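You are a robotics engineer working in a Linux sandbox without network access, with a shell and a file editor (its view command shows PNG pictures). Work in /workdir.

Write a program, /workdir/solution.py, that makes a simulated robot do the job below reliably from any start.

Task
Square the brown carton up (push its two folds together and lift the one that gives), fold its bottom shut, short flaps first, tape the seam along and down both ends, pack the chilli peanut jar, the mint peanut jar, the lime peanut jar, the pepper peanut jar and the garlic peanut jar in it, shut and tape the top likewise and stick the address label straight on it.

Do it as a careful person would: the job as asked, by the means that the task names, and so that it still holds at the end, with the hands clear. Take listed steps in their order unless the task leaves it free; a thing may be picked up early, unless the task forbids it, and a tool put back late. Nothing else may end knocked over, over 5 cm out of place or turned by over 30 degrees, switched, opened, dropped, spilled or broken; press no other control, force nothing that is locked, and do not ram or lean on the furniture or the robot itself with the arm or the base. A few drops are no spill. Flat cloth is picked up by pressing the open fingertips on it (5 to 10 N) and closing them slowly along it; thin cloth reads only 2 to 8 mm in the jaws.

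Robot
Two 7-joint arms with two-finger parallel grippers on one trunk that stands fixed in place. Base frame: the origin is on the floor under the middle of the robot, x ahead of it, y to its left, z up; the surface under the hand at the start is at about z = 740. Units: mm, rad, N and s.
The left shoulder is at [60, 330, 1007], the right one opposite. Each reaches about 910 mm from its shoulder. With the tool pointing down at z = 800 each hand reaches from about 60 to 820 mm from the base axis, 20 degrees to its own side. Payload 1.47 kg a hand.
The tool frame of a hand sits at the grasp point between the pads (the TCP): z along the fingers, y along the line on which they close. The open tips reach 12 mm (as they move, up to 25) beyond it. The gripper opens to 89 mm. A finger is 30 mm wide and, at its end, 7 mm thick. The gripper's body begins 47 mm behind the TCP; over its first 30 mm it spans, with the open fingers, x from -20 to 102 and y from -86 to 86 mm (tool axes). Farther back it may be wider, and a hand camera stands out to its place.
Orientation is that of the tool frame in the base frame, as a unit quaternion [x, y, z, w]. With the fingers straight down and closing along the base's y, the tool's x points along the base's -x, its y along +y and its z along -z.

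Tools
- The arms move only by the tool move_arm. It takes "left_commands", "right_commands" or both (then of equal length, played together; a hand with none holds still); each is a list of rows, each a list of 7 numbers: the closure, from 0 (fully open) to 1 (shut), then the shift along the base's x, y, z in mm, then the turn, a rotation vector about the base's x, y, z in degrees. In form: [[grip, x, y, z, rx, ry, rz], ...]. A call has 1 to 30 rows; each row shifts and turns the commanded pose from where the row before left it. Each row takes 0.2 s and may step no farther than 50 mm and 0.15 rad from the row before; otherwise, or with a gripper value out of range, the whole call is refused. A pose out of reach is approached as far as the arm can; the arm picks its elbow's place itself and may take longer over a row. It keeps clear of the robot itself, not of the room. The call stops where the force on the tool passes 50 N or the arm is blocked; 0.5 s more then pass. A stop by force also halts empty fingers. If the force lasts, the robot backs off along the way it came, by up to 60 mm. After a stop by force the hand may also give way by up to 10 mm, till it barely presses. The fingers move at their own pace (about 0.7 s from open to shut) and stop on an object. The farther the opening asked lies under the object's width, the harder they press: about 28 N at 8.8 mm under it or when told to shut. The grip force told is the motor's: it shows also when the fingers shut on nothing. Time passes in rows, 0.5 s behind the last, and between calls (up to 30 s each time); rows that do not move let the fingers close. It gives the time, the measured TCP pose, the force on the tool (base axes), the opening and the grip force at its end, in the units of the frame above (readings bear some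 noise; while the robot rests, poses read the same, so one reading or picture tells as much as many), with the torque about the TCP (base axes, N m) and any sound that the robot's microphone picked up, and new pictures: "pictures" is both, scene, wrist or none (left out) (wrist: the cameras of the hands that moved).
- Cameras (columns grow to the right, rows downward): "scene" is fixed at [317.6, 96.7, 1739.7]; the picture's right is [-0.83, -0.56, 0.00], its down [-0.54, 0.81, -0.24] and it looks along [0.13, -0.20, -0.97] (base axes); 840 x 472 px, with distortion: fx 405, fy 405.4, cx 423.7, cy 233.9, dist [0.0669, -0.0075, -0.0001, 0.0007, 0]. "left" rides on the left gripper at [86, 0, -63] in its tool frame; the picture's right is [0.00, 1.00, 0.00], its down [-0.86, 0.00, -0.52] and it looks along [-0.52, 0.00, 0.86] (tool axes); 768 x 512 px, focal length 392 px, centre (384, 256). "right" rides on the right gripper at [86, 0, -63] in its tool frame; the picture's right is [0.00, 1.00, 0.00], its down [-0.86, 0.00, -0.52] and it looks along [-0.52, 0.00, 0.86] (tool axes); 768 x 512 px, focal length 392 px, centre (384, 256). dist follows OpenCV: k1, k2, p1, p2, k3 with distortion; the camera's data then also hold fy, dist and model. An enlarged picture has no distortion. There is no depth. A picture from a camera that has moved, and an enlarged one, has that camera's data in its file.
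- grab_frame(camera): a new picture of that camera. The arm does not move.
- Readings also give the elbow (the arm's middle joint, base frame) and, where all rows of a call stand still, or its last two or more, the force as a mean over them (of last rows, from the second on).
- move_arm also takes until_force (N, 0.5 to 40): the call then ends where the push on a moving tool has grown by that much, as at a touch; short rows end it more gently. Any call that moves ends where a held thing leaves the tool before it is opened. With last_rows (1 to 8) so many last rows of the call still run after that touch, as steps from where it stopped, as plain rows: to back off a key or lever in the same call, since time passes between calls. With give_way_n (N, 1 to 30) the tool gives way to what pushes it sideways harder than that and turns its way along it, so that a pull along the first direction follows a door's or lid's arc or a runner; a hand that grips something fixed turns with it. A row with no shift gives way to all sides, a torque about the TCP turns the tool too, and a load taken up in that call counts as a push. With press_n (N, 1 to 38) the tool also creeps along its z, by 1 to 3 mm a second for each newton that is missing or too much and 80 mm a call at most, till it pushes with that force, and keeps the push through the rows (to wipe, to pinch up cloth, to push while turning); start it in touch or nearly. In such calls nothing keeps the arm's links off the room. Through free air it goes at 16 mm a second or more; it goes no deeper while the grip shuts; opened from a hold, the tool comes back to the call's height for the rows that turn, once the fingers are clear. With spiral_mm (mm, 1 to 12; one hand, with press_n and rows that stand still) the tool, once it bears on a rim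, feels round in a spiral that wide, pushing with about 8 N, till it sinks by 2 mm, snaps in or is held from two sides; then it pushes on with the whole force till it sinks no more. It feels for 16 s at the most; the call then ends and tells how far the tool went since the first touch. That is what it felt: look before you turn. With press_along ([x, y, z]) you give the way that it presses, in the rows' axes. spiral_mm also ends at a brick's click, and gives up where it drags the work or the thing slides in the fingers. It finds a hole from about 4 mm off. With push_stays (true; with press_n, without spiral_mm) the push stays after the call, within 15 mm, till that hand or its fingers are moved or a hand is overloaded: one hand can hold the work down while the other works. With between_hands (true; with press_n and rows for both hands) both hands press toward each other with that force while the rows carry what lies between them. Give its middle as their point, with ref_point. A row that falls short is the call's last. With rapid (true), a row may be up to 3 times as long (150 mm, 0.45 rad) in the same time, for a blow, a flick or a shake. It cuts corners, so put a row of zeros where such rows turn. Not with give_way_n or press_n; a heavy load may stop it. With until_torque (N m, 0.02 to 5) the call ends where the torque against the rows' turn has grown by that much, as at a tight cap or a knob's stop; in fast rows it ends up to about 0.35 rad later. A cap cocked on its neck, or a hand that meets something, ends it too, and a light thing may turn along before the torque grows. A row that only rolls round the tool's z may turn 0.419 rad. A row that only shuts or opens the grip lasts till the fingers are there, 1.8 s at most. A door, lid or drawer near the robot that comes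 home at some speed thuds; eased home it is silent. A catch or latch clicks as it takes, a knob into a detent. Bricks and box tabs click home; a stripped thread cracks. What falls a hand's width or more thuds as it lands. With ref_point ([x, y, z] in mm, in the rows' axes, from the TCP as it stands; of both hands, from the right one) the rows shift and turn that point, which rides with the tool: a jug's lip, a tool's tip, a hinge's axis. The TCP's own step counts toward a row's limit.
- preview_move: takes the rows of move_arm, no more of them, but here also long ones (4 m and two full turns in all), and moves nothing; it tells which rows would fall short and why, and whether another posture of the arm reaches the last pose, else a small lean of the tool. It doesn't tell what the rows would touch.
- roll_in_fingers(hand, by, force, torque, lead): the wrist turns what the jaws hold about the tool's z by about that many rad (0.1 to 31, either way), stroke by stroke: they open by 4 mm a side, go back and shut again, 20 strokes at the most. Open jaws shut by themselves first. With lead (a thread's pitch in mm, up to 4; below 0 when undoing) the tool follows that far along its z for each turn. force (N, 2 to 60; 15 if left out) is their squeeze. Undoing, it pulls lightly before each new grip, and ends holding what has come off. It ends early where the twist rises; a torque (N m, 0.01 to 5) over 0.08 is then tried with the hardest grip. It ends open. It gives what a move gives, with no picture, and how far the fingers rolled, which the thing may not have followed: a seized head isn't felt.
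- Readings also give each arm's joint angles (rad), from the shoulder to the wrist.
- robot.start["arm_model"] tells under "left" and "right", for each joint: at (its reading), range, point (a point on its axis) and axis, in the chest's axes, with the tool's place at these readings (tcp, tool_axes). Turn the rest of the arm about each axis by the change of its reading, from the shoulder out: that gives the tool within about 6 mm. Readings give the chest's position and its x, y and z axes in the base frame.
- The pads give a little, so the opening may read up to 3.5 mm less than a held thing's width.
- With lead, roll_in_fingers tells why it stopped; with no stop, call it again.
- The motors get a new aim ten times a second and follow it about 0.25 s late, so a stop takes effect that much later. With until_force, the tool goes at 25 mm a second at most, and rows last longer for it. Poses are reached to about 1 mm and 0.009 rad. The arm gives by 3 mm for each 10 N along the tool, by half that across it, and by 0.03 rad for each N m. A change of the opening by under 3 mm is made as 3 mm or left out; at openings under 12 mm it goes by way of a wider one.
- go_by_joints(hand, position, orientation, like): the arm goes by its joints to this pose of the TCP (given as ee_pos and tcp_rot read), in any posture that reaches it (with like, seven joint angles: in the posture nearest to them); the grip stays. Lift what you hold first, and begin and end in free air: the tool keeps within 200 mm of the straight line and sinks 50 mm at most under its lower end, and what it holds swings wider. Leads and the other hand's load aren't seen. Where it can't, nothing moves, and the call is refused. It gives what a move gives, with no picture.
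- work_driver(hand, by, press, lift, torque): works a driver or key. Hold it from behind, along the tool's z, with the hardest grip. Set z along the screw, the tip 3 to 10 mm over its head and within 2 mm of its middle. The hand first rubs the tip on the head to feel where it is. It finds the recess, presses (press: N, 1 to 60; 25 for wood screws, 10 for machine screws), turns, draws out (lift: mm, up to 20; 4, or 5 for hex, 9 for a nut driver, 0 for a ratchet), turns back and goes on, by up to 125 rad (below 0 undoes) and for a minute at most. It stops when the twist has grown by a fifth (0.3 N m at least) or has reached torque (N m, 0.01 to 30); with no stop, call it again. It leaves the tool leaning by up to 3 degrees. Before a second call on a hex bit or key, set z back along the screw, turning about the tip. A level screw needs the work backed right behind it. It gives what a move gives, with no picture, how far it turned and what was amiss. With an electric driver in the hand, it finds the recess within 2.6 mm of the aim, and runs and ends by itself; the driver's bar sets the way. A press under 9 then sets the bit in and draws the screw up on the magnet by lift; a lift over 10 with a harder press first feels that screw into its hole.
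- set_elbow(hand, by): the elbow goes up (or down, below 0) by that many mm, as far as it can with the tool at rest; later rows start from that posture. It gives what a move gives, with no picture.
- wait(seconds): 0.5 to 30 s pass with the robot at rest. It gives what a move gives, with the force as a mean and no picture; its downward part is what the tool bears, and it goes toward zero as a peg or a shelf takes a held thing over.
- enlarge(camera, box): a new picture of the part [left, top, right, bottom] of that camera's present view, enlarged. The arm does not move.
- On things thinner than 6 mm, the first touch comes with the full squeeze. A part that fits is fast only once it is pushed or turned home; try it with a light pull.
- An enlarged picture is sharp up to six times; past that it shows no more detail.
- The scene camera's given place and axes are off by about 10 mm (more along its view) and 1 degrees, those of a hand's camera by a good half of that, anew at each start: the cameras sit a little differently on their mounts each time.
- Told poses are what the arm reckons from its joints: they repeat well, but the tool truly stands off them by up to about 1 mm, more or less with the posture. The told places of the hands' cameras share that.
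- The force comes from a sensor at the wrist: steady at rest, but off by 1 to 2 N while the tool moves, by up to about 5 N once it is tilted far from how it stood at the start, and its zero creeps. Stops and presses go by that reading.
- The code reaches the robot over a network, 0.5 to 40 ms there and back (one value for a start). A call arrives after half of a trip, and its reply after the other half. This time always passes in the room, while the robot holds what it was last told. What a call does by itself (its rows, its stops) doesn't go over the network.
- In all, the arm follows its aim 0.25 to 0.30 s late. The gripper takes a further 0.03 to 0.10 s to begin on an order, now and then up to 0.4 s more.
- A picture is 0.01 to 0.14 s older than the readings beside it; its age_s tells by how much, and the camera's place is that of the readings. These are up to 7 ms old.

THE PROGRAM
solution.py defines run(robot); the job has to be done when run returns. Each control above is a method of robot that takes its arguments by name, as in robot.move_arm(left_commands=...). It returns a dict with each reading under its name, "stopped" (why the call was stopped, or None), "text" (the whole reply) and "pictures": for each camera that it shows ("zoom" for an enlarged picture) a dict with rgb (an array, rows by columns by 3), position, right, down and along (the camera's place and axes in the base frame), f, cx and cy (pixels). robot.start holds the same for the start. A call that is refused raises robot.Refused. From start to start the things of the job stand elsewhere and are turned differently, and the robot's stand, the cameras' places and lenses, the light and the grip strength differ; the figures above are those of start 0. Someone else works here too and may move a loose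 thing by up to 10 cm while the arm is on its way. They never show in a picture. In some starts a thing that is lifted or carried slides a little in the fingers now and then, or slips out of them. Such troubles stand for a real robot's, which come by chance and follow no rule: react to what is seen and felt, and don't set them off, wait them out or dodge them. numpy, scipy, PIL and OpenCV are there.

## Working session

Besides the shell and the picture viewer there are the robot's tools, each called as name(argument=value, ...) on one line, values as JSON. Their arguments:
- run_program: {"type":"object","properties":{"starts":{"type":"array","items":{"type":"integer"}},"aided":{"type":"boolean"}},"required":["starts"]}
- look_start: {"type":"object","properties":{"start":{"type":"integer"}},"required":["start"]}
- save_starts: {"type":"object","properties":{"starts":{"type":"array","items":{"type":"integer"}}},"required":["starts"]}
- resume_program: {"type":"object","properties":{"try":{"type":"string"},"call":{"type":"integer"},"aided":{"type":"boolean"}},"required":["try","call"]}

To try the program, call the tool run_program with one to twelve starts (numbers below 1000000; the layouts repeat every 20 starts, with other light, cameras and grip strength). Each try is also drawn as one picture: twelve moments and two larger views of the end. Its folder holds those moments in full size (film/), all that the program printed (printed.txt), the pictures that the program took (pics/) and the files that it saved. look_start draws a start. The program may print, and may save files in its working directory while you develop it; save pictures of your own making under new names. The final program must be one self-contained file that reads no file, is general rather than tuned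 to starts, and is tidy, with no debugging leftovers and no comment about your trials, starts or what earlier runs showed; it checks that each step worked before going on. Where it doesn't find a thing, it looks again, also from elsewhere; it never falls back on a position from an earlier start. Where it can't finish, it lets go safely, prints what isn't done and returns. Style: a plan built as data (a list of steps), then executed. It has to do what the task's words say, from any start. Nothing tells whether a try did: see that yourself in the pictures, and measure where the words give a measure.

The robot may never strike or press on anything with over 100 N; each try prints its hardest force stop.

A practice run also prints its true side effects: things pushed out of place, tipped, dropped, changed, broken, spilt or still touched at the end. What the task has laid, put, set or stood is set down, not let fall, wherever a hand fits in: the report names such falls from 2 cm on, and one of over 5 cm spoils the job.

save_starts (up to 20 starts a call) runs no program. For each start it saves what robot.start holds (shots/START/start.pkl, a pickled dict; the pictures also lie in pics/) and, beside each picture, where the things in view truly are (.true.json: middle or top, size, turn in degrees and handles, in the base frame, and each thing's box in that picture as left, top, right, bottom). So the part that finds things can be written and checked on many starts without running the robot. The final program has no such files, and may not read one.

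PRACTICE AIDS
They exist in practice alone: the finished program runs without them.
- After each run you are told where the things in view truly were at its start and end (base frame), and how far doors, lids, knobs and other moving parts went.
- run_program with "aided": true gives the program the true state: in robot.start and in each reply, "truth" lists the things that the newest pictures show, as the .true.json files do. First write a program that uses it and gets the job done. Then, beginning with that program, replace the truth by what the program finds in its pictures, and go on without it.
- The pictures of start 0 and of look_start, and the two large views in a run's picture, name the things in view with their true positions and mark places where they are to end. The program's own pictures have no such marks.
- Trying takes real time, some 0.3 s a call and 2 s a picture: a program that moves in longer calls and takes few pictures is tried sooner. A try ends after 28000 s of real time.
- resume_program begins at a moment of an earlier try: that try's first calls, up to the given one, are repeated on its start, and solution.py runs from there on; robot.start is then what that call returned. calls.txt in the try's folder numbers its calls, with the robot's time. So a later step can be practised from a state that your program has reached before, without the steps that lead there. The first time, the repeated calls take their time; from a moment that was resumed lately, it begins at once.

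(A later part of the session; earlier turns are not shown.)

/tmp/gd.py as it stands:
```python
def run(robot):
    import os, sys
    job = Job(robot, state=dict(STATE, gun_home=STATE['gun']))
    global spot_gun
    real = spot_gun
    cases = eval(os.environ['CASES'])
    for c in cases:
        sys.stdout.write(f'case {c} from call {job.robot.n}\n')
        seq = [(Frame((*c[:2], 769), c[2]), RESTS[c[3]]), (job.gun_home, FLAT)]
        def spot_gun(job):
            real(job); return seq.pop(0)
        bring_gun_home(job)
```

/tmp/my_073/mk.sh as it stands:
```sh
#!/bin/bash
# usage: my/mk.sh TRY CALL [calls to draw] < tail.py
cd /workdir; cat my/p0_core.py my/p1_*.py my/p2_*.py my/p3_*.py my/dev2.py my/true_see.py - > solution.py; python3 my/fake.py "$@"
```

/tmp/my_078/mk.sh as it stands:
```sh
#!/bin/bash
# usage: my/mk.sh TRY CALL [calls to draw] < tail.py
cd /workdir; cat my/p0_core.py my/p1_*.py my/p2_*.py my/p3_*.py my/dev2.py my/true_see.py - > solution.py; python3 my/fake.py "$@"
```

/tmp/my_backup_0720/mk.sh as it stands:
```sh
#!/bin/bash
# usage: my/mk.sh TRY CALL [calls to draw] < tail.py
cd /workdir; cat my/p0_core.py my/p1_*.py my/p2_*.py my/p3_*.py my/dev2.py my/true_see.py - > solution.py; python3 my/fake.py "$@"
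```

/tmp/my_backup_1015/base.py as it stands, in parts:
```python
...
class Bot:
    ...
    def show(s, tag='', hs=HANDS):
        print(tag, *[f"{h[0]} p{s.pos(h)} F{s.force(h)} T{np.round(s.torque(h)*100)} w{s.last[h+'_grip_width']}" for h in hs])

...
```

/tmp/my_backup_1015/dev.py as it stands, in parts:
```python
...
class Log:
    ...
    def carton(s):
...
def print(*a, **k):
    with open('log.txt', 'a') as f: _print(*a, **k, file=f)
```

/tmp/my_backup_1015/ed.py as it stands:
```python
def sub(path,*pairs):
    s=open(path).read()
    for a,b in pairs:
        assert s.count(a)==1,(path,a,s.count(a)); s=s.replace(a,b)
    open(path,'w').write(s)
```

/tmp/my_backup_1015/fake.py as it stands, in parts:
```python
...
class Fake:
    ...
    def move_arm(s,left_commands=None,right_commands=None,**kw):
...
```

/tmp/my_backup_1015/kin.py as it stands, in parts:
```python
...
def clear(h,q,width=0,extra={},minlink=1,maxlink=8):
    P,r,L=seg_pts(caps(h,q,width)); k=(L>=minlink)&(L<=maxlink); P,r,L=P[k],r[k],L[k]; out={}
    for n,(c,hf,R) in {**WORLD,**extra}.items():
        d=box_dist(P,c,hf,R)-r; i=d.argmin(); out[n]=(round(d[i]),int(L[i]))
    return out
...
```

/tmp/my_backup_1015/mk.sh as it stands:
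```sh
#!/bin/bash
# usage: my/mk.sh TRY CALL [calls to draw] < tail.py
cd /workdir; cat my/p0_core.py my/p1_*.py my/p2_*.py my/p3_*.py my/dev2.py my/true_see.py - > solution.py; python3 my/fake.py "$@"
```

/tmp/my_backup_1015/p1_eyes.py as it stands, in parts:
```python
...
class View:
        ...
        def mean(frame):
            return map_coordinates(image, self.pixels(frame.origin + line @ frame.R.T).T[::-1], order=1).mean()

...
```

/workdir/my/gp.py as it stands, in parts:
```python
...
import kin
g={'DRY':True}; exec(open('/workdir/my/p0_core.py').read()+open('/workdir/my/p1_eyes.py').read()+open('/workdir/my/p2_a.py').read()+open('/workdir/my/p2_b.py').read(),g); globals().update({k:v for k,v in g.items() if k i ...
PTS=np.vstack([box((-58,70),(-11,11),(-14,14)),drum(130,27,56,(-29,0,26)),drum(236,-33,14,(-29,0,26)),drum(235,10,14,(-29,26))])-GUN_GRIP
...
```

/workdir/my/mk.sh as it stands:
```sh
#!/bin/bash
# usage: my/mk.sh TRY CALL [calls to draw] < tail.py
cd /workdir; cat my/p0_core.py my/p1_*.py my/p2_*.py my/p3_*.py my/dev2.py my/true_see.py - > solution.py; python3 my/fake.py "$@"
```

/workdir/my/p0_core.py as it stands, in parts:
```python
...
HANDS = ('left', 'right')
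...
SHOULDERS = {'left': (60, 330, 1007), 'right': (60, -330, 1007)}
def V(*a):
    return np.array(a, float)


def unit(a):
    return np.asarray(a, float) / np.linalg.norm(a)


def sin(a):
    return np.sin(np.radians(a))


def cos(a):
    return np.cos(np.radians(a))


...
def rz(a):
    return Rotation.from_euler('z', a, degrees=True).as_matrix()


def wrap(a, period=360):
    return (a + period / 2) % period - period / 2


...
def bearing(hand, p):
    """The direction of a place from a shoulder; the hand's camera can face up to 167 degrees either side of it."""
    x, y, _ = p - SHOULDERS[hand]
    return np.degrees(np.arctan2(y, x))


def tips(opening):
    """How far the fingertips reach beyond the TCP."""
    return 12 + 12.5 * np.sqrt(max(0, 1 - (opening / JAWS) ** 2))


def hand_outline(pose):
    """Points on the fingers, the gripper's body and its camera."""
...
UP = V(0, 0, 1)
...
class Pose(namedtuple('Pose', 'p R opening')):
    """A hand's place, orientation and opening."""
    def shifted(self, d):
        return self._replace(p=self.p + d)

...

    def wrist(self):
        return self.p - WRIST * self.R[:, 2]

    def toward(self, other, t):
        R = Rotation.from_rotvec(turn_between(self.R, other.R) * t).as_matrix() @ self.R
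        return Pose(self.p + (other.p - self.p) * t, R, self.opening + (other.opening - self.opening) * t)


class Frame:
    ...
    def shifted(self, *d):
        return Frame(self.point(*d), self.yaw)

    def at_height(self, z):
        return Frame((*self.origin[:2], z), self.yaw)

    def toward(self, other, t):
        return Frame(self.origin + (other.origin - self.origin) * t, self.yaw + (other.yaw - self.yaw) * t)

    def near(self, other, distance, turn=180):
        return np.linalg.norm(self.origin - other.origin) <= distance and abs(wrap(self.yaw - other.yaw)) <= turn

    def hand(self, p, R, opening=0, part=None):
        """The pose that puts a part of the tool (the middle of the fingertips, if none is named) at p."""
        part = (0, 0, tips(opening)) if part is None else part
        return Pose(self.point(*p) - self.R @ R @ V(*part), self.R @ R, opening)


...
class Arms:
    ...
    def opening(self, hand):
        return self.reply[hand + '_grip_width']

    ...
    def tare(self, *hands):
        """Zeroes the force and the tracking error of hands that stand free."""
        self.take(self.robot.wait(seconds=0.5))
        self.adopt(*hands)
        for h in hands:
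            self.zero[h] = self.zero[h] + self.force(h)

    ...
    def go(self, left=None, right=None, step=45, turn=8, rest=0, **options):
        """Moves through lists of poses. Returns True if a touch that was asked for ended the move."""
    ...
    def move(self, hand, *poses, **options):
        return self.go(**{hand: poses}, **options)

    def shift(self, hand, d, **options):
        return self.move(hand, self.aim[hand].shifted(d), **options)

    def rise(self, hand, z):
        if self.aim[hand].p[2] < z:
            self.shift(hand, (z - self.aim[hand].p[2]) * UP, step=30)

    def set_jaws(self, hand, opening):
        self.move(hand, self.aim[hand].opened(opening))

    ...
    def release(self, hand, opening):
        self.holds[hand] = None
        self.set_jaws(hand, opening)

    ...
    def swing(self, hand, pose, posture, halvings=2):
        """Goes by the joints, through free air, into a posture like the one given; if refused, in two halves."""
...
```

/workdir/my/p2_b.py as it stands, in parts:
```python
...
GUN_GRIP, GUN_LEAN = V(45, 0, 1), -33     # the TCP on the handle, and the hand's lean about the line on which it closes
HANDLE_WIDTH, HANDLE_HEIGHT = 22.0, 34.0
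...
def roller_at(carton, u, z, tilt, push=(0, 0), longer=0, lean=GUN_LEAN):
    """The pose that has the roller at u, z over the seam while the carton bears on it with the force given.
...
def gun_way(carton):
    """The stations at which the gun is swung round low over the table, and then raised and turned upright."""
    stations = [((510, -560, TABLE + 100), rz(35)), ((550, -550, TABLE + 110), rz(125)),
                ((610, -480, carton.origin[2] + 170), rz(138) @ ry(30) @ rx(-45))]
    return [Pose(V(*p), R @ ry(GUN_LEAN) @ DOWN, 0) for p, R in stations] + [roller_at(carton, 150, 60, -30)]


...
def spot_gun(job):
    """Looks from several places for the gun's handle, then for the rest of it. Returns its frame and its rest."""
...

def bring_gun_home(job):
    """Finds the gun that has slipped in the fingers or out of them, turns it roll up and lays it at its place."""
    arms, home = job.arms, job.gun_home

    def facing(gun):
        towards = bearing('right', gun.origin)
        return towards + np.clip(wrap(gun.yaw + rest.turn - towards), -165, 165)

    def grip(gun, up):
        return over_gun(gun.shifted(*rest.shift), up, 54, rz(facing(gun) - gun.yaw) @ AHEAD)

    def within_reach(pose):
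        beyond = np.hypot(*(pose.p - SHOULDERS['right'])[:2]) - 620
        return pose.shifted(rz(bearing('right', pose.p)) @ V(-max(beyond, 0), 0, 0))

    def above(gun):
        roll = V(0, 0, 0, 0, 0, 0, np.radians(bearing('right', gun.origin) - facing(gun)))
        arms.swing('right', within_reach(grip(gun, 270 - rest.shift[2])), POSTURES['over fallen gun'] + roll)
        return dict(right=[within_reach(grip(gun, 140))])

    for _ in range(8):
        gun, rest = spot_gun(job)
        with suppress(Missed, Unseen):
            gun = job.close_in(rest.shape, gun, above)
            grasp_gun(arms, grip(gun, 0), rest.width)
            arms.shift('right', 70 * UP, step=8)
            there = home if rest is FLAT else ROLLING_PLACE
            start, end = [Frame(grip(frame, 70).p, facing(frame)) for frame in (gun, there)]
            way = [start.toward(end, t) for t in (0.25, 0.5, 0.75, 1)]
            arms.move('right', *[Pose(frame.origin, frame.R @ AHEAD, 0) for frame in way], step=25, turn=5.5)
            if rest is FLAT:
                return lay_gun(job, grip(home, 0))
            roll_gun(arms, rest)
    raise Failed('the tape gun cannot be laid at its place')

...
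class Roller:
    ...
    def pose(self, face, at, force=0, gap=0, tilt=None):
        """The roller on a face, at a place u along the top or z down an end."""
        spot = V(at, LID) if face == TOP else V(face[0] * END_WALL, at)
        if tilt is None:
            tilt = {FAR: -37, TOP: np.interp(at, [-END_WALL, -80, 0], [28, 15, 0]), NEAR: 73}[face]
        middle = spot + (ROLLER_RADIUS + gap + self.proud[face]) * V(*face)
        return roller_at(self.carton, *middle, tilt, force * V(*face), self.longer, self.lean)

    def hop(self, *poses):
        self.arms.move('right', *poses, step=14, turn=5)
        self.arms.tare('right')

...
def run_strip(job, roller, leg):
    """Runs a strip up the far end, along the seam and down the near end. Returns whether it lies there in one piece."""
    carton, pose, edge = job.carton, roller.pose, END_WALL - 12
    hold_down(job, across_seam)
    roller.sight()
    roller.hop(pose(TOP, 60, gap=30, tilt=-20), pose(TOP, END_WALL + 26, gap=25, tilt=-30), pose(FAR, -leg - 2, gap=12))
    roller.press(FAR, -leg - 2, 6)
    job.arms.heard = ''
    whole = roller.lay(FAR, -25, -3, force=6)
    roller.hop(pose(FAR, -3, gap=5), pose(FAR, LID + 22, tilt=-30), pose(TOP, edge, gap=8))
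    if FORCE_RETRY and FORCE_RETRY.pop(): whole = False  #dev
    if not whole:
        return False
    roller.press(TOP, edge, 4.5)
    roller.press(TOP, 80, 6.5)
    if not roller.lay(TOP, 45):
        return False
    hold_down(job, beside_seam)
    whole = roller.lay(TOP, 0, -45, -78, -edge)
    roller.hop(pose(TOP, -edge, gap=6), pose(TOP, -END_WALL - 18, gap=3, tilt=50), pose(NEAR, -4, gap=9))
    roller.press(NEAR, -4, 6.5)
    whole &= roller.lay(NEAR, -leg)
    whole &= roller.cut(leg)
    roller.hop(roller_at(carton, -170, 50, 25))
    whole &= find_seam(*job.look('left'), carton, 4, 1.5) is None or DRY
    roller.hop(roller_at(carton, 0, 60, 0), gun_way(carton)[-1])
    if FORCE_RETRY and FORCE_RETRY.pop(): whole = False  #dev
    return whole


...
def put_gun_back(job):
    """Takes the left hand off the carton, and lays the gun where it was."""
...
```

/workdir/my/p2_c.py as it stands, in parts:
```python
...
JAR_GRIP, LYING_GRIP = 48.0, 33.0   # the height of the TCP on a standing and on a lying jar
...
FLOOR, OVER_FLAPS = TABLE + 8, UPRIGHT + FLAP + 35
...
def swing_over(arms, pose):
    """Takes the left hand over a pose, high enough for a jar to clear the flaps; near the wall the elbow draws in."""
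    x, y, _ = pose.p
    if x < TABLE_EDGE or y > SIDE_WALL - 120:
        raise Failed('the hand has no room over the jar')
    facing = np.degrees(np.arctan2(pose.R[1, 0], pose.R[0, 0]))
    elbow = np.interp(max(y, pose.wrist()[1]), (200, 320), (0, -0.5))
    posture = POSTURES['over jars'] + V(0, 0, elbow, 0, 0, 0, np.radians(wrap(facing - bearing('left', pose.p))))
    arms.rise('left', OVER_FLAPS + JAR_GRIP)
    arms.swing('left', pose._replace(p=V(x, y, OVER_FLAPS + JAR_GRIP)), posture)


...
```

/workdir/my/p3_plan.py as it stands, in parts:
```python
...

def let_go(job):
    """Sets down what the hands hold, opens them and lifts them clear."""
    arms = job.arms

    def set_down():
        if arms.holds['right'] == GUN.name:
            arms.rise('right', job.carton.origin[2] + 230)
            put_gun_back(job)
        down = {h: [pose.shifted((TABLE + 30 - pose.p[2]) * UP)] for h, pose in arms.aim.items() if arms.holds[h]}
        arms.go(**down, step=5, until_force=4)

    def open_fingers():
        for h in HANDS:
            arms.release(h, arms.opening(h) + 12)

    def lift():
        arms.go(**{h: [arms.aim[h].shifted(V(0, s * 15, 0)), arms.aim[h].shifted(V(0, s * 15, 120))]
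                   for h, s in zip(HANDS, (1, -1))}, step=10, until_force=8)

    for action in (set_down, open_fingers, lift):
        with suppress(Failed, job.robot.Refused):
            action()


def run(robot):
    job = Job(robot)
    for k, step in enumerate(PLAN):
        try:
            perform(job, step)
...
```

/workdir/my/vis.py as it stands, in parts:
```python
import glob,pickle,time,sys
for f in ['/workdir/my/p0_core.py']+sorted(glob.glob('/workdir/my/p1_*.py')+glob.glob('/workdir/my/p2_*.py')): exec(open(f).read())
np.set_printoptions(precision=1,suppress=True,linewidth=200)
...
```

```bash
cd /workdir; cat > solution.py <<'E'
import numpy as np
def run(robot):
    L = np.array([1, 0, 0, 26.0, 0.9*-2.5, 0.42*-2.5, 0]); R = np.array([1, -0.4226*31.4+2.7*0.42, 0.9063*31.4-2.7*0.9, 0.1, 0.906*6.4, 0.42*6.4, 0])
    def row(a, t): return [1] + (a[1:] * t).tolist()
    for n, t in [(3, 1/8), (1, 1/8), (1, 1/8), (1, 1/8), (1, 1/8), (1, 1/8)]:
        r = robot.move_arm(left_commands=[row(L, t)] * n, right_commands=[row(R, t)] * n)
        print(r['stopped'], r['right_ee_pos'], r['right_contact_force'], r['right_wrist_torque'], r['left_contact_force'], r.get('heard'))
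    robot.grab_frame(camera='right')
E
grep -l "does not rise\|passed its limit" runs/*/log.txt runs/*/printed.txt 2>/dev/null | tr '\n' ' '
```

```text
runs/009_start15/log.txt runs/010_start15/log.txt runs/013_start15/log.txt runs/021_start15/log.txt runs/027_start15/log.txt runs/071_start20/log.txt runs/071_start27/log.txt runs/072_start50/log.txt runs/079_start31/log.txt runs/085_start21/log.txt runs/087_start102/printed.txt runs/116_start124/printed.txt runs/116_start130/printed.txt runs/118_start130/printed.txt 
```

resume_program(try="116_start130", call=26)

```text
start 130: the program ran to its end; ended at 75 s after 7 calls; force stops 0; side effects: carton is still touched; carton back is still touched; carton left is still touched; picture: runs/119_start130/film.png
truly, at the start (base frame, mm): brown carton middle [477.0, -149.0, 742.0], turned -65.0 degrees; chilli peanut jar middle [372.0, 175.0, 788.0], turned -103.0 degrees; brown carton inside top [436.0, -168.0, 838.0], turned -65.0 degrees; mint peanut jar middle [411.0, 80.0, 788.0], turned -94.0 degrees; lime peanut jar middle [464.0, 168.0, 788.0], turned -85.0 degrees; pepper peanut jar middle [503.0, 73.0, 788.0], turned -103.0 degrees; garlic peanut jar middle [555.0, 161.0, 788.0], turned -94.0 degrees; address label middle [694.0, 107.0, 815.0], turned -114.0 degrees; jar board middle [460.0, 122.0, 745.0], turned -94.0 degrees; brown carton left bottom flap middle [382.0, -170.0, 749.0], turned to 0.0 degrees (shut 90.0, open 0.0); brown carton left wall middle [469.0, -131.0, 749.0], turned to 2.0 degrees (shut 90.0, open 0.0); brown carton front bottom flap middle [387.0, -190.0, 742.0], turned to 0.0 degrees (shut 90.0, open 0.0); brown carton left top flap middle [555.0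, -91.0, 749.0], turned to 0.0 degrees (shut 90.0, open 0.0); brown carton front top flap middle [567.0, -107.0, 742.0], turned to 0.0 degrees (shut 90.0, open 0.0); label feeder middle [718.0, 97.0, 777.0], turned -114.0 degrees
truly, at the end (base frame, mm): brown carton middle [454.0, -97.0, 840.0], turned -65.0 degrees; chilli peanut jar middle [372.0, 175.0, 788.0], turned -103.0 degrees; mint peanut jar middle [411.0, 80.0, 788.0], turned -94.0 degrees; lime peanut jar middle [464.0, 168.0, 788.0], turned -85.0 degrees; pepper peanut jar middle [503.0, 73.0, 788.0], turned -103.0 degrees; garlic peanut jar middle [555.0, 161.0, 788.0], turned -94.0 degrees; address label middle [694.0, 107.0, 815.0], turned -114.0 degrees; brown carton back wall middle [535.0, -272.0, 843.0], turned to 121.7 degrees (shut 90.0, open 0.0); brown carton left wall middle [469.0, -130.0, 941.0], turned to 58.3 degrees (shut 90.0, open 0.0); brown carton right wall middle [520.0, -239.0, 742.0], turned to 58.3 degrees (shut 90.0, open 0.0); brown carton left top flap middle [555.0, -90.0, 941.0], turned to 0.0 degrees (shut 90.0, open 0.0); brown carton back top flap middle [625.0, -230.0, 842.0], turned to 0.1 degrees (shut 90.0, open 0.0); brown carton left bottom flap middle [383.0, -170.0, 941.0], turned to -0.0 degrees (shut 90.0, open 0.0); brown carton back bottom flap middle [446.0, -314.0, 843.0], turned to 0.0 degrees (shut 90.0, open 0.0); brown carton right top flap middle [606.0, -199.0, 742.0], turned to 0.0 degrees (shut 90.0, open 0.0); brown carton right bottom flap middle [434.0, -279.0, 742.0], turned to 0.1 degrees (shut 90.0, open 0.0)
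truly, parts that move: brown carton left bottom flap turns from 90 (shut) to 0 (open) degrees: 0 at the start, 0 to 0 on the way, -0 at the end; brown carton left wall turns from 90 (shut) to 0 (open) degrees: 2 at the start, 2 to 58.3 on the way, 58.3 at the end; brown carton front bottom flap turns from 90 (shut) to 0 (open) degrees: 0 at the start, 0 to 0 on the way, 0 at the end; brown carton left top flap turns from 90 (shut) to 0 (open) degrees: 0 at the start, 0 to 0 on the way, 0 at the end; brown carton front top flap turns from 90 (shut) to 0 (open) degrees: 0 at the start, 0 to 0 on the way, 0 at the end; brown carton back wall turns from 90 (shut) to 0 (open) degrees: 131.5 at the start, 121.7 to 131.5 on the way, 121.7 at the end; brown carton right wall turns from 90 (shut) to 0 (open) degrees: 48.5 at the start, 48.5 to 58.3 on the way, 58.3 at the end; brown carton back top flap turns from 90 (shut) to 0 (open) degrees: 0.1 at the start, 0.1 to 0.1 on the way, 0.1 at the end
None [575.3, -353.5, 773.9] [2.6, -5.9, 1.1] [-0.1, -0.14, 0.0] [-1.8, 3.8, 2.9] None
None [574.0, -350.1, 774.1] [2.1, -5.8, 1.2] [-0.15, -0.09, 0.0] [-2.2, 3.8, 3.2] None
None [572.0, -346.5, 774.3] [3.5, -4.6, 0.8] [-0.08, -0.1, -0.02] [-1.5, 3.5, 2.6] None
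None [570.9, -343.1, 774.5] [1.8, -4.8, 3.9] [-0.11, -0.08, -0.01] [-1.0, 2.7, 1.5] None
None [569.2, -338.9, 774.3] [1.6, -4.4, 3.0] [-0.09, -0.08, 0.0] [-1.1, 2.6, 1.8] None
None [567.9, -336.1, 774.7] [2.2, -3.8, 3.0] [-0.06, -0.08, -0.01] [-1.4, 1.9, 0.8] None
```

```bash
cd /workdir; for r in 071_start20 071_start27 072_start50 079_start31 085_start21; do echo $r; grep -B3 -A2 "does not rise\|passed its limit" runs/$r/log.txt | cut -c1-170 | head -8; done; grep -h "lift [4-9]0" runs/{08,09,10,11}*/log.txt | python3 -c "
import sys,re,numpy as np,collections
D=collections.defaultdict(list)
for l in sys.stdin:
    a=int(re.search(r'lift (\d+)',l).group(1)); v=[np.array(x.split(),float) for x in re.findall(r'[pF]\[([^\]]*)\]',l)]
    D[a].append(np.r_[v[1][1:],v[2][2],v[3][1:]])
np.set_printoptions(precision=1,suppress=True)
for a in sorted(D): x=np.array(D[a]); print(a,len(x),np.median(x,0),x.min(0),x.max(0))
"
```

```text
071_start20
[7] see garlic jar [569. 159. 750.] 0.0 fit 0.81 moved 113 err [1. 1. 0.] 0.0 0.5s
== 0 find the things 7 t 13 [0.36, 0.38, 0.01, 1.3, 0.02, 1.38, -0.33] [0.02, 0.21, -0.33, 1.59, 0.46, 1.3, -1.46]
[14] see flat carton [ 467.5 -137.   740. ] 1.4 fit 0.78 moved 5 err [2.5 3.  0. ] 0.4 0.7s
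   [17 move_arm] stopped in row 2 (right hand): the force on the tool passed its limit at 62 N (the readings are from after the stop)
FAILED open the flat carton | stopped in row 2 (right hand): the force on the tool passed its limit at 62 N (the readings are from after the stop); the commanded pose is 
[17]  l p[465.2  -9.3 784.2] F[ 0.2 -0.6 -0.3] w0.0 r p[ 484.4 -462.   811.7] F[ 10.9  -0.8 -38.9] w0.0
   q [0.61, 0.55, 0.16, 1.83, -0.3, 0.94, 0.97] [0.09, 0.15, -0.29, 2.4, -0.57, 0.56, 1.84]
   [20] carton [465, -140, 742] yaw -89 tilt 0  Lb=0 Bt=0 Lt=0 Rt=-0 Bw=178 Lw=2 Rw=2
071_start27
[7] see garlic jar [552. 155. 750.] 0.0 fit 0.81 moved 95 err [0. 1. 0.] 0.0 0.2s
== 0 find the things 7 t 13 [0.35, 0.38, 0.01, 1.3, 0.02, 1.38, -0.33] [0.01, 0.21, -0.32, 1.59, 0.46, 1.3, -1.46]
[14] see flat carton [ 500.9 -154.   740. ] 1.5 fit 0.81 moved 5 err [0.9 3.  0. ] 0.5 0.7s
   [17 move_arm] stopped in row 3 (right hand): the force on the tool passed its limit at 61 N (the readings are from after the stop)
FAILED open the flat carton | stopped in row 3 (right hand): the force on the tool passed its limit at 61 N (the readings are from after the stop); the commanded pose is 
[17]  l p[497.9 -25.9 783.6] F[-0.3 -0.5 -0.4] w0.0 r p[ 519.6 -477.1  811. ] F[  5.4   0.1 -35.4] w0.0
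   q [0.61, 0.65, 0.14, 1.67, -0.28, 0.99, 0.93] [0.09, 0.25, -0.32, 2.28, -0.47, 0.56, 1.73]
   [20] carton [500, -157, 742] yaw -89 tilt 0 in [455, -158, 838]  Lb=0 Lt=0 Rt=-0 Bw=178 Lw=2 Rw=2
072_start50
   lane 0
[19] squeeze 7.0 l p[  0.9 118.   26.5] F[-0.3  9.9  3.5] w0.0 r p[  -1.4 -312.6   32. ] F[ -0.3 -10.1  -0.1] w0.0
[20] squeeze 11.0 l p[  1.2 117.3  26.5] F[-2.1 18.   7.5] w0.0 r p[  -3.2 -312.6   32.6] F[ -0.2 -14.9  -0.1] w0.0
   [27 move_arm] heard: thud | stopped in row 4 (right hand): the force on the tool passed its limit at 76 N (the readings are from after the stop)
FAILED open the flat carton | stopped in row 4 (right hand): the force on the tool passed its limit at 76 N (the readings are from after the stop); the commanded pose is 
[27]  l p[431.1 -43.6 962.7] F[ 0.2  0.1 -0.1] w0.0 r p[ 559.3 -328.   781.2] F[-0.7  0.6  1.7] w0.0
   q [0.65, 0.31, 0.19, 1.64, -0.11, 1.34, 1.28] [0.04, 0.39, -0.04, 2.11, 0.1, 0.65, 1.07]
   [30] carton [443, -88, 801] yaw -64 tilt 12 in [412, -126, 895]  Bb=-1 Rb=1 Bt=-1 Lt=-2 Rt=1 Bw=178 Lw=2 Rw=2
079_start31
[19] squeeze 7.0 l p[  6.2 116.6  26.5] F[-1.2  8.3  3.7] w0.0 r p[   3.4 -313.4   30. ] F[  0.6 -10.7   0.9] w0.0
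[20] squeeze 11.0 l p[  6.5 116.4  26.5] F[-3.4 16.5  8.3] w0.0 r p[   2.6 -313.    30.3] F[  1.2 -16.3   0.5] w0.0
[21] lift 10 l p[  7.7 118.8  52.7] F[-0.3 15.7 -0.2] w0.0 r p[   1.8 -309.9   28.9] F[  0.3 -16.2   0. ] w0.0
   [22 move_arm] stopped in row 5 (right hand): the force on the tool passed its limit at 50 N (the readings are from after the stop)
FAILED open the flat carton | stopped in row 5 (right hand): the force on the tool passed its limit at 50 N (the readings are from after the stop); the commanded pose is 
[22]  l p[463.8 -14.2 829.7] F[-0.2 -0.   0.3] w0.0 r p[ 557.  -427.1  769. ] F[-0.1  0.3  0.2] w0.0
   q [0.61, 0.52, 0.17, 1.73, -0.23, 1.12, 1.13] [0.33, 0.44, -0.45, 2.2, -0.29, 0.46, 1.53]
   [25] carton [481, -122, 742] yaw -78 tilt 0 in [437, -131, 839]  Rb=-0 Bt=0 Lt=0 Rt=0 Bw=178 Lw=2 Rw=2
085_start21
   [77 move_arm] heard: snap
[77] cut 44 r p[-236.3    0.4  118.3] F[-5.2  0.8  0.5] w22.0
   seam [-0.  -2.   3.5] 1.0 0.012
   [82 move_arm] stopped in row 11 (left hand): the force on the tool passed its limit at 61 N (the readings are from after the stop)
FAILED tape its bottom | stopped in row 11 (left hand): the force on the tool passed its limit at 61 N (the readings are from after the stop); the commanded pose is now t
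[82]  l p[536.7 -70.5 966.6] F[ 5.5 -1.5  3.2] w0.0 r p[ 423.7  -61.7 1185.5] F[-5.5  2.7  0.9] w22.0
   q [0.14, 0.89, 0.6, 1.0, 0.27, 1.59, -1.71] [0.44, -0.7, 0.17, 2.5, 0.54, 0.37, -0.71]
40 26 [ 7.   3.4 30.2 -8.  -0.3] [  5.9   2.6  29.1 -10.   -2. ] [ 7.8  4.  33.2 -5.5  0.3]
50 26 [ 5.8  4.3 30.7 -7.5 -0.5] [ 4.6  3.2 29.4 -8.6 -2. ] [ 7.1  5.1 32.  -6.   0.2]
60 26 [ 4.9  5.  30.7 -6.7 -0.3] [ 3.9  3.8 29.4 -8.  -2.1] [ 5.9  6.3 33.4 -4.7  0.6]
70 26 [ 3.7  6.  30.2 -6.  -0.4] [ 3.3  4.6 29.6 -7.1 -2.1] [ 4.6  7.  32.1 -4.   0.5]
80 26 [ 2.5  6.7 29.2 -3.2 -0.3] [ 2.   5.8 28.  -5.4 -2.5] [ 3.6  8.  30.4 -0.5  1.3]
90 26 [ 1.1  6.6 28.6 -1.8  2.3] [ 0.6  4.9 27.8 -4.  -1.5] [ 2.2  7.7 29.2  1.5  5.7]
```

```bash
cd /workdir; cat > solution.py <<'E'
import numpy as np
def run(robot):
    L = np.array([1, 0, 0, 24.0, 0.9*-2.5, 0.42*-2.5, 0]); R = np.array([1, -0.4226*31.4+2.7*0.42, 0.9063*31.4-2.7*0.9, 0.1, 0.906*6.4, 0.42*6.4, 0])
    def row(a, t): return [1] + (a[1:] * t).tolist()
    for n, t in [(4, 1/4)]:
        r = robot.move_arm(left_commands=[row(L, t)] * n + [row(L, 0)], right_commands=[row(R, t)] * n + [row(L, 0)])
        print(r['stopped'], r['right_ee_pos'], r['right_contact_force'], r['right_wrist_torque'], r['left_contact_force'], r.get('heard'), r['right_joint angles'])
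    robot.grab_frame(camera='right')
E
grep -h "lift [2-8]0" runs/*start{10,30,50,210,230,250}/log.txt 2>/dev/null | cut -c1-150 | tail -21
```

```text
[22] lift 20 l p[  1.4 119.7  93.3] F[ 0.2 13.2  1.7] w0.0 r p[  -3.3 -301.    28.5] F[ -0.3 -12.9   0.2] w0.0
[23] lift 30 l p[  1.7 118.9 131.8] F[0.1 9.6 2.6] w0.0 r p[  -2.9 -286.8   29.5] F[ -0.3 -11.1  -0.1] w0.0
[24] lift 40 l p[  1.5 118.  168.3] F[0.2 7.5 3.3] w0.0 r p[  -2.5 -266.1   30.5] F[-0.1 -8.7 -0. ] w0.0
[25] lift 50 l p[  1.6 117.5 199.2] F[0.4 6.3 4.7] w0.0 r p[  -1.8 -240.8   31.8] F[ 0.  -7.7 -1.6] w0.0
[26] lift 60 l p[  1.  117.4 222.9] F[0.7 4.7 4.8] w0.0 r p[  -1.1 -211.8   31.4] F[ 0.3 -6.3 -2. ] w0.0
[27] lift 70 l p[  1.1 106.4 241.2] F[0.2 3.5 5.9] w0.0 r p[  -1.6 -190.5   30.4] F[-0.2 -5.9 -1.8] w0.0
[28] lift 80 l p[  1.2  68.3 252.9] F[1.1 2.4 6.7] w0.0 r p[  -0.1 -191.5   29.4] F[ 0.9 -2.9 -1.9] w0.0
[22] lift 20 l p[  1.3 119.3  93.5] F[ 0.1 14.8  1.5] w0.0 r p[  -2.3 -303.3   30.1] F[  0.1 -16.2  -0.1] w0.0
[23] lift 30 l p[  1.1 119.2 133.6] F[ 0.4 10.1  3.7] w0.0 r p[  -1.4 -284.3   30.1] F[ 0.4 -8.6  0.2] w0.0
[24] lift 40 l p[  0.4 118.4 169.1] F[0.2 6.7 3.5] w0.0 r p[  -1.1 -264.9   31. ] F[-0.2 -7.8 -0.1] w0.0
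[25] lift 50 l p[  0.2 117.2 199.5] F[-0.5  4.7  3.4] w0.0 r p[  -0.4 -240.1   31.3] F[-0.  -6.8 -1.8] w0.0
[26] lift 60 l p[  0.8 116.6 223.3] F[-0.3  4.4  4.4] w0.0 r p[  -1.3 -211.4   31.3] F[-0.7 -5.7 -1.8] w0.0
[27] lift 70 l p[  0.7 105.7 241.1] F[0.  3.9 5.1] w0.0 r p[  -0.1 -190.8   30.8] F[-0.1 -5.8 -1.7] w0.0
[28] lift 80 l p[  0.2  66.5 252.9] F[0.1 2.  6.9] w0.0 r p[   0.4 -192.2   29.8] F[-0.1 -4.1 -1.7] w0.0
```

resume_program(try="116_start130", call=26)

```text
start 130: the program ran to its end; ended at 71 s after 2 calls; force stops 0; side effects: carton is still touched; carton back is still touched; carton left is still touched; picture: runs/120_start130/film.png
truly, at the start (base frame, mm): brown carton middle [477.0, -149.0, 742.0], turned -65.0 degrees; chilli peanut jar middle [372.0, 175.0, 788.0], turned -103.0 degrees; brown carton inside top [436.0, -168.0, 838.0], turned -65.0 degrees; mint peanut jar middle [411.0, 80.0, 788.0], turned -94.0 degrees; lime peanut jar middle [464.0, 168.0, 788.0], turned -85.0 degrees; pepper peanut jar middle [503.0, 73.0, 788.0], turned -103.0 degrees; garlic peanut jar middle [555.0, 161.0, 788.0], turned -94.0 degrees; address label middle [694.0, 107.0, 815.0], turned -114.0 degrees; jar board middle [460.0, 122.0, 745.0], turned -94.0 degrees; brown carton left bottom flap middle [382.0, -170.0, 749.0], turned to 0.0 degrees (shut 90.0, open 0.0); brown carton left wall middle [469.0, -131.0, 749.0], turned to 2.0 degrees (shut 90.0, open 0.0); brown carton front bottom flap middle [387.0, -190.0, 742.0], turned to 0.0 degrees (shut 90.0, open 0.0); brown carton left top flap middle [555.0, -91.0, 749.0], turned to 0.0 degrees (shut 90.0, open 0.0); brown carton front top flap middle [567.0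, -107.0, 742.0], turned to 0.0 degrees (shut 90.0, open 0.0); label feeder middle [718.0, 97.0, 777.0], turned -114.0 degrees
truly, at the end (base frame, mm): brown carton middle [453.0, -95.0, 841.0], turned -65.0 degrees; chilli peanut jar middle [372.0, 175.0, 788.0], turned -103.0 degrees; mint peanut jar middle [411.0, 80.0, 788.0], turned -94.0 degrees; lime peanut jar middle [464.0, 168.0, 788.0], turned -85.0 degrees; pepper peanut jar middle [503.0, 73.0, 788.0], turned -103.0 degrees; garlic peanut jar middle [555.0, 161.0, 788.0], turned -94.0 degrees; address label middle [694.0, 107.0, 815.0], turned -114.0 degrees; brown carton left wall middle [469.0, -129.0, 944.0], turned to 59.6 degrees (shut 90.0, open 0.0); brown carton back wall middle [534.0, -271.0, 846.0], turned to 120.4 degrees (shut 90.0, open 0.0); brown carton right wall middle [518.0, -237.0, 743.0], turned to 59.6 degrees (shut 90.0, open 0.0); brown carton left top flap middle [555.0, -90.0, 944.0], turned to 0.0 degrees (shut 90.0, open 0.0); brown carton left bottom flap middle [382.0, -169.0, 944.0], turned to -0.0 degrees (shut 90.0, open 0.0); brown carton back top flap middle [623.0, -230.0, 845.0], turned to 0.1 degrees (shut 90.0, open 0.0); brown carton back bottom flap middle [444.0, -312.0, 845.0], turned to 0.0 degrees (shut 90.0, open 0.0); brown carton right top flap middle [604.0, -198.0, 743.0], turned to 0.0 degrees (shut 90.0, open 0.0); brown carton right bottom flap middle [432.0, -277.0, 743.0], turned to 0.1 degrees (shut 90.0, open 0.0)
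truly, parts that move: brown carton left bottom flap turns from 90 (shut) to 0 (open) degrees: 0 at the start, 0 to 0 on the way, -0 at the end; brown carton left wall turns from 90 (shut) to 0 (open) degrees: 2 at the start, 2 to 59.6 on the way, 59.6 at the end; brown carton front bottom flap turns from 90 (shut) to 0 (open) degrees: 0 at the start, 0 to 0 on the way, 0 at the end; brown carton left top flap turns from 90 (shut) to 0 (open) degrees: 0 at the start, 0 to 0 on the way, 0 at the end; brown carton front top flap turns from 90 (shut) to 0 (open) degrees: 0 at the start, 0 to 0 on the way, 0 at the end; brown carton back wall turns from 90 (shut) to 0 (open) degrees: 131.5 at the start, 120.4 to 131.5 on the way, 120.4 at the end; brown carton right wall turns from 90 (shut) to 0 (open) degrees: 48.5 at the start, 48.5 to 59.6 on the way, 59.6 at the end; brown carton back top flap turns from 90 (shut) to 0 (open) degrees: 0.1 at the start, 0.1 to 0.1 on the way, 0.1 at the end
None [567.1, -337.2, 771.9] [1.9, -5.6, -1.6] [-0.15, -0.11, 0.0] [-2.0, 4.5, 5.3] None [0.113, 0.421, -0.119, 2.115, 0.019, 0.592, 1.126]
```

```bash
cd /workdir; cat > /tmp/e1.py <<'E'
exec(open('/workdir/my/ed.py').read())
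sub('/workdir/my/p2_b.py',
("""    def hop(self, *poses):
""", """    def aloft(self, u, z, tilt):
        \"\"\"The roller in the air, on the side of the seam that is away from the left hand.\"\"\"
        return roller_at(self.carton.shifted(0, -20, 0), u, z, tilt, (0, 0), self.longer, self.lean)

    def hop(self, *poses):
"""),
("""    roller.hop(roller_at(carton, -170, 50, 25))
""", """    roller.hop(roller.aloft(-170, 50, 25))
"""),
("""    roller.hop(roller_at(carton, 0, 60, 0), gun_way(carton)[-1])
""", """    roller.hop(roller.aloft(0, 60, 0), roller.aloft(150, 60, -30))
"""),
("""def bring_gun_home(job):
""", """def over_fallen_gun(arms, pose):
    \"\"\"Swings the right hand over a pose, or as near to that as it reaches with ease.\"\"\"
    roll = np.radians(wrap(bearing('right', pose.p) - pose.facing()))
    arms.swing('right', within_reach(pose.at_height(TABLE + 300)), POSTURES['over fallen gun'] + V(0, 0, 0, 0, 0, 0, roll))


def draw_gun_near(arms, handle):
    \"\"\"Reaches out with a slanting hand for a handle that lies too far off, and draws the gun over the table.\"\"\"
    outward = rz(bearing('right', handle.origin))
    fingers = outward @ V(sin(35), 0, -cos(35))
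    closing = unit(np.cross(fingers, outward @ rz(wrap(handle.yaw - bearing('right', handle.origin), 180))[:, 0]))
    grip = Pose(handle.origin, np.stack([np.cross(closing, fingers), closing, fingers], 1), 60)
    grip = grip.shifted(max(TABLE + 7 - hand_outline(grip)[:, 2].min(), 0) * UP)
    over_fallen_gun(arms, grip)
    arms.move('right', grip.shifted(70 * UP - 30 * fingers), step=25, rest=1)
    arms.tare('right')
    if not arms.move('right', grip.shifted(-30 * fingers), grip, step=5, until_force=6):
        arms.set_jaws('right', HANDLE_WIDTH - 4)
        arms.shift('right', outward @ V(-170, 0, 0), step=5, until_force=15)
        show(arms, 'drawn', ['right'])
        arms.set_jaws('right', grip.opening)
    arms.shift('right', 100 * UP, step=15)


def bring_gun_home(job):
"""),
("""    def within_reach(pose):
        beyond = np.hypot(*(pose.p - SHOULDERS['right'])[:2]) - 620
        return pose.shifted(rz(bearing('right', pose.p)) @ V(-max(beyond, 0), 0, 0))

    def above(gun):
        roll = V(0, 0, 0, 0, 0, 0, np.radians(bearing('right', gun.origin) - facing(gun)))
        arms.swing('right', within_reach(grip(gun, 270 - rest.shift[2])), POSTURES['over fallen gun'] + roll)
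""", """    def above(gun):
        over_fallen_gun(arms, grip(gun, 0))
"""),
("""def over_fallen_gun(arms, pose):
""", """def within_reach(pose, reach=620):
    \"\"\"The pose, drawn in to so far from the right shoulder.\"\"\"
    beyond = np.hypot(*(pose.p - SHOULDERS['right'])[:2]) - reach
    return pose.shifted(rz(bearing('right', pose.p)) @ V(-max(beyond, 0), 0, 0))


def over_fallen_gun(arms, pose):
"""),
("""        gun, rest = spot_gun(job)
        with suppress(Missed, Unseen):
""", """        gun, rest = spot_gun(job)
        if stretch('right', grip(gun, 0).p) > 685:
            draw_gun_near(arms, gun.shifted(*(rest.shift + GUN_GRIP)).toward(gun.shifted(0, 0, rest.shift[2]), 0.7))
            continue
        with suppress(Missed, Unseen):
"""),
)
sub('/workdir/my/p0_core.py',
("""def tips(opening):
""", """def stretch(hand, p):
    \"\"\"How far out from a shoulder a place lies.\"\"\"
    return np.hypot(*(p - SHOULDERS[hand])[:2])


def tips(opening):
"""),
("""    def wrist(self):
""", """    def at_height(self, z):
        return self._replace(p=V(*self.p[:2], z))

    def facing(self):
        \"\"\"The direction in which the camera stands out.\"\"\"
        return np.degrees(np.arctan2(self.R[1, 0], self.R[0, 0]))

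    def wrist(self):
"""))
E
python3 /tmp/e1.py; grep -n "Rest\b" -A3 my/p2_b.py | head -40; sed -n 1,200p my/fake.py | cut -c1-220 | head -120
```

```text
58:Rest = namedtuple('Rest', 'shape shift turn width roll')
59-
60-
61-def on_its_roll(pitch, up, turn, roll):
--
67:    return Rest(shape, placed(V(14, 0, 0)) - GUN_GRIP, turn, HANDLE_HEIGHT, rx(roll))
68-
69-
70:FLAT = Rest(GUN, V(0, 0, 0), 0, HANDLE_WIDTH, None)
71-GUN_BACK = GUN._replace(parts=[('red', np.minimum(HANDLE, 55)), ('brown', box((112, 148), (-78, -68), (24,)))])
72-RESTS = [FLAT, on_its_roll(-20, 3, 180, 45), on_its_roll(49, 137, 0, 72),
73-         FLAT._replace(shape=GUN_BACK, roll=ry(-20) @ rx(72))]
"""dry run: python3 my/fake.py TRY CALL  (kinematics only)"""
import sys,json,pickle,os; sys.path.insert(0,'/workdir/my')
from kin import *
H=('left','right')
def state(tr,call):
    if call==0:
        s=pickle.load(open(f'/workdir/shots/{tr}/start.pkl','rb')); return s
    d=f'/workdir/runs/{tr}'; S=[json.loads(l) for l in open(d+'/states.jsonl')]
    n=len([l for l in open(d+'/calls.txt') if l.strip() and l.split()[0].isdigit()])
    return S[call-(n-len(S))-1]
class Refused(Exception): pass
class Fake:
    Refused=Refused
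    def __init__(s,st,verbose=True):
        s.start=dict(st,text=''); s.q={h:np.array(st[h+'_joint angles']) for h in H}
        s.p={h:(np.array(st[h+'_ee_pos']),Rot.from_quat(st[h+'_tcp_rot']).as_matrix()) for h in H}; s.w={h:st[h+'_grip_width'] for h in H}; s.n=0; s.t=0; s.extra={}; s.trace=[]; s.rec=[]; s.warn=0
    def reply(s,text=''):
        r={'stopped':None,'text':text,'truth':[],'pictures':{'left':0,'right':0},'time':s.t}
        for h in H:
            r[h+'_ee_pos']=list(s.p[h][0]); r[h+'_tcp_rot']=list(Rot.from_matrix(s.p[h][1]).as_quat()); r[h+'_contact_force']=[0,0,0]; r[h+'_wrist_torque']=[0,0,0]; r[h+'_grip_width']=s.w[h]; r[h+'_finger_force']=0; r[h+
        return r
    def move_arm(s,left_commands=None,right_commands=None,**kw):
        s.n+=1; C={h:c for h,c in zip(H,(left_commands,right_commands)) if c}; W={}
        def note(k,v,info=''):
            if k not in W or v<W[k][0]: W[k]=(round(float(v),2),info)
        for i in range(len(list(C.values())[0])):
            s.t+=0.2
            for h,c in C.items():
                row=c[i]; p,R=s.p[h]; p=p+np.array(row[1:4]); R=Rot.from_rotvec(np.radians(row[4:7])).as_matrix()@R; s.p[h]=(p,R); s.w[h]=89*(1-row[0])
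                q,e=ik(h,p,R,s.q[h])
                if e>1: note(h+' UNREACHABLE',-e,f'row {i} {np.round(p)} q{np.round(q,2)}')
                if np.abs(q-s.q[h]).max()>0.6: note(h+' jump',-np.abs(q-s.q[h]).max(),f'row {i}')
                s.q[h]=q
                if q[3]<0.75: note(h+' stretched',q[3],f'row {i} {np.round(p)}')
                m=np.minimum(q-LO,HI-q)
                if m.min()<0.1: note(h+' limit',m.min(),f'j{m.argmin()+1} row {i}')
                for k,(d,l) in clear(h,q,s.w[h],extra=s.extra).items():
                    if d<(12 if l<8 else 1) and not (k=='table' and l==8): note(f'{h} {k}',d,f'link {l} row {i}')
                d=self_clear(h,q,s.w[h])
                if d<15: note(h+' self',d,f'row {i}')
            s.rec.append((s.n,{h:s.p[h]+(s.w[h],) for h in H}))
            d=pair_clear(s.q['left'],s.q['right'],s.w['left'],s.w['right'])
            if d[0]<(25 if min(d[1:])>=7 else 55): note('pair',d[0],f'links {d[1:]} row {i}')
        s.t+=0.5; s.trace.append({h:s.q[h].copy() for h in H})
        W={k:v for k,v in W.items() if not (k=='right gun')}; s.warn+=bool(W)
        if W and s.warn<=120: sys.stdout.write(f'call {s.n}: '+'; '.join(f'{k} {v[0]} {v[1]}' for k,v in W.items())+'\n')
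        return s.reply()
    def go_by_joints(s,hand,position,orientation,like=None):
        s.n+=1; h=hand; p=np.array(position); R=Rot.from_quat(orientation).as_matrix()
        q,e=ik(h,p,R,like if like is not None else s.q[h],it=150); W=[]
        if e>1: W.append(f'UNREACHABLE {e:.0f}')
        if like is not None and np.abs(q-like).max()>0.7: W.append(f'far from like {np.round(q,2).tolist()}')
        q0=s.q[h]; p0=s.p[h][0]; worst={}
        for t in np.linspace(0,1,15):
            s.q[h]=q0+(q-q0)*t; a=fk(h,s.q[h])[0]
            v={k:d for k,(d,l) in clear(h,s.q[h],s.w[h],extra=s.extra).items()}; v['self']=self_clear(h,s.q[h],s.w[h])-10; v['pair']=pair_clear(s.q['left'],s.q['right'],s.w['left'],s.w['right'])[0]-35
            v['line']=200-np.linalg.norm(a-(p0+(p-p0)*np.clip((a-p0)@(p-p0)/max(1,(p-p0)@(p-p0)),0,1))); v['sink']=a[2]-min(p0[2],p[2])+35
            for k,d in v.items(): worst[k]=min(worst.get(k,1e9),d)
        W+=[f'{k} {d:.0f}' for k,d in worst.items() if d<20]
        s.p[h]=(p,R); s.t+=3; s.rec.append((s.n,{h:s.p[h]+(s.w[h],) for h in H})); s.trace.append({h:s.q[h].copy() for h in H})
        if W: sys.stdout.write(f'call {s.n} swing {h}: '+'; '.join(W)+'\n')
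        return s.reply()
    def __getattr__(s,name):
        def f(**kw): s.n+=1; s.trace.append({h:s.q[h].copy() for h in H}); return s.reply()
        return f
if __name__=='__main__':
    os.makedirs('/tmp/dry',exist_ok=True); src=open('/workdir/solution.py').read(); os.chdir('/tmp/dry'); open('log.txt','w'); g={'DRY':True,'TRY':sys.argv[1]}; exec(src,g)
    f=Fake(next(s for s in (state(sys.argv[1],int(sys.argv[2])-k) for k in range(5)) if 'left_joint angles' in s)); g['FAKE']=f; g['run'](f); pickle.dump(f.rec,open('/tmp/dry/rows.pkl','wb')); print(*[l for l in open('lo
    if len(sys.argv)>3:
        ims=[view([caps(h,f.trace[int(k)-1][h],f.w[h]) for h in H],list(WORLD.values())[:5]+g.get('BOXES',[]),0.33) for k in sys.argv[3:]]
        cv2.imwrite('/workdir/my/a.png',np.vstack(ims))
```

```bash
cd /workdir; cat > /tmp/e2.py <<'E'
exec(open('/workdir/my/ed.py').read())
sub('/workdir/my/p2_b.py',
("""            draw_gun_near(arms, gun.shifted(*(rest.shift + GUN_GRIP)).toward(gun.shifted(0, 0, rest.shift[2]), 0.7))
""", """            _, handle = rest.shape.parts[0]
            draw_gun_near(arms, gun.shifted(*handle.mean(0)))
"""),
("""def within_reach(pose, reach=620):
    \"\"\"The pose, drawn in to so far from the right shoulder.\"\"\"
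    beyond = np.hypot(*(pose.p - SHOULDERS['right'])[:2]) - reach
    return pose.shifted(rz(bearing('right', pose.p)) @ V(-max(beyond, 0), 0, 0))
""", """def within_reach(pose):
    \"\"\"The pose, drawn in to where the right arm reaches with ease.\"\"\"
    return pose.shifted(rz(bearing('right', pose.p)) @ V(min(620 - stretch('right', pose.p), 0), 0, 0))
"""),
("""    \"\"\"Swings the right hand over a pose, or as near to that as it reaches with ease.\"\"\"
    roll = np.radians(wrap(bearing('right', pose.p) - pose.facing()))
    arms.swing('right', within_reach(pose.at_height(TABLE + 300)), POSTURES['over fallen gun'] + V(0, 0, 0, 0, 0, 0, roll))
""", """    roll = V(0, 0, 0, 0, 0, 0, np.radians(wrap(bearing('right', pose.p) - pose.facing())))
    arms.swing('right', within_reach(pose.at_height(TABLE + 300)), POSTURES['over fallen gun'] + roll)
"""))
sub('/workdir/my/p2_c.py',
("""    facing = np.degrees(np.arctan2(pose.R[1, 0], pose.R[0, 0]))
""", ""),
("np.radians(wrap(facing - bearing('left', pose.p))))", "np.radians(wrap(pose.facing() - bearing('left', pose.p))))"),
("pose._replace(p=V(x, y, OVER_FLAPS + JAR_GRIP))", "pose.at_height(OVER_FLAPS + JAR_GRIP)"))
s = open('/workdir/my/p3_plan.py').read()
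a, b = s.index('def let_go'), s.index('def run(')
s = s[:a] + '''def let_go(job):
    """Sets down what the hands hold, opens them and lifts them clear."""
    arms = job.arms

    def return_gun(hand):
        if arms.holds[hand] == GUN.name:
            with suppress(OutOfReach):
                arms.rise(hand, job.carton.origin[2] + 230)
            put_gun_back(job)

    def set_down(hand):
        if arms.holds[hand]:
            down = {h: [pose.at_height(TABLE + 30)] for h, pose in arms.aim.items() if arms.holds[h]}
            arms.go(**down, step=5, until_force=4)

    def open_fingers(hand):
        arms.release(hand, arms.opening(hand) + 12)

    def lift(hand):
        aside = arms.aim[hand].shifted(V(0, 15 if hand == 'left' else -15, 0))
        arms.move(hand, aside, aside.shifted(120 * UP), step=10, until_force=8)

    for action, hand in product((return_gun, set_down, open_fingers, lift), HANDS):
        with suppress(Failed, job.robot.Refused):
            action(hand)


''' + s[b:]
open('/workdir/my/p3_plan.py', 'w').write(s)
E
python3 /tmp/e2.py
printf 'PLAN = PLAN[:8]\n' | my/mk.sh 7 0 | grep -v "link 8" | cut -c1-200
```

```text
call 1 swing left: wall 2
call 33: pair 7.0 links (7, 8) row 11
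call 35: pair 8.0 links (7, 8) row 0
call 36: pair 9.0 links (7, 8) row 0
call 37: pair 10.0 links (7, 8) row 0
call 38: pair 10.0 links (7, 8) row 0
call 39: pair 11.0 links (7, 8) row 0
call 40: pair 11.0 links (7, 8) row 0
call 41: pair 12.0 links (7, 8) row 0
call 42: pair 12.0 links (7, 8) row 0
call 87: pair 6.0 links (8, 8) row 8
call 88: pair 23.0 links (8, 8) row 0
dry ok 164 calls 275 s {'left': array([-0.4,  0.3,  0.8,  1.6,  0.5,  1.6, -2. ]), 'right': array([-0.2, -0.4, -0.4,  2.5,  0.3,  0.6,  2.3])}
```

```bash
cd /workdir; (printf 'STATE = %s\n' "$(cat runs/093_start205/job_94.txt)"; cat /tmp/gd.py) | CASES="[(810,-535,-156,3),(818,-447,140,0),(850,-450,170,0),(780,-480,80,0),(780,-480,-100,0),(740,-600,0,0),(650,-780,130,0),(760,-500,150,1)]" my/mk.sh 093_start205 94 | cut -c1-220
```

```text
case (810, -535, -156, 3) from call 0
call 13: right leaflet 8.0 link 7 row 9
case (818, -447, 140, 0) from call 38
call 48: right leaflet -8.0 link 8 row 7
call 50: right leaflet -30.0 link 7 row 20
call 51: right leaflet -30.0 link 7 row 0
call 52: right leaflet -26.0 link 7 row 0
case (850, -450, 170, 0) from call 77
call 87: right leaflet -11.0 link 8 row 9
call 89: right leaflet -34.0 link 7 row 20
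call 90: right leaflet -34.0 link 7 row 0
call 91: right leaflet -30.0 link 7 row 0
case (780, -480, 80, 0) from call 116
case (780, -480, -100, 0) from call 155
case (740, -600, 0, 0) from call 194
case (650, -780, 130, 0) from call 233
case (760, -500, 150, 1) from call 272
dry ok 311 calls 496 s {'left': array([ 0.3,  0.2,  0.6,  1.9, -0.2,  0.8, -1.3]), 'right': array([-0.4, -0.2, -0.1,  2.1, -0. ,  1.2, -0.6])}
```

```bash
cd /workdir; cat > /tmp/e3.py <<'E'
exec(open('/workdir/my/ed.py').read())
sub('/workdir/my/p2_b.py',
("""    arms.move('right', grip.shifted(70 * UP - 30 * fingers), step=25, rest=1)
    arms.tare('right')
    if not arms.move('right', grip.shifted(-30 * fingers), grip, step=5, until_force=6):
""", """    arms.tare('right')
    before = grip.shifted(-30 * fingers)
    if not arms.move('right', before.shifted(70 * UP), before, grip, step=10, until_force=5):
"""))
E
python3 /tmp/e3.py; printf 'PLAN = PLAN[:8]\n' | my/mk.sh 7 0 | grep -v "link 8\|pair" | cut -c1-200
```

```text
call 1 swing left: wall 2
dry ok 164 calls 275 s {'left': array([-0.4,  0.3,  0.8,  1.6,  0.5,  1.6, -2. ]), 'right': array([-0.2, -0.4, -0.4,  2.5,  0.3,  0.6,  2.3])}
```

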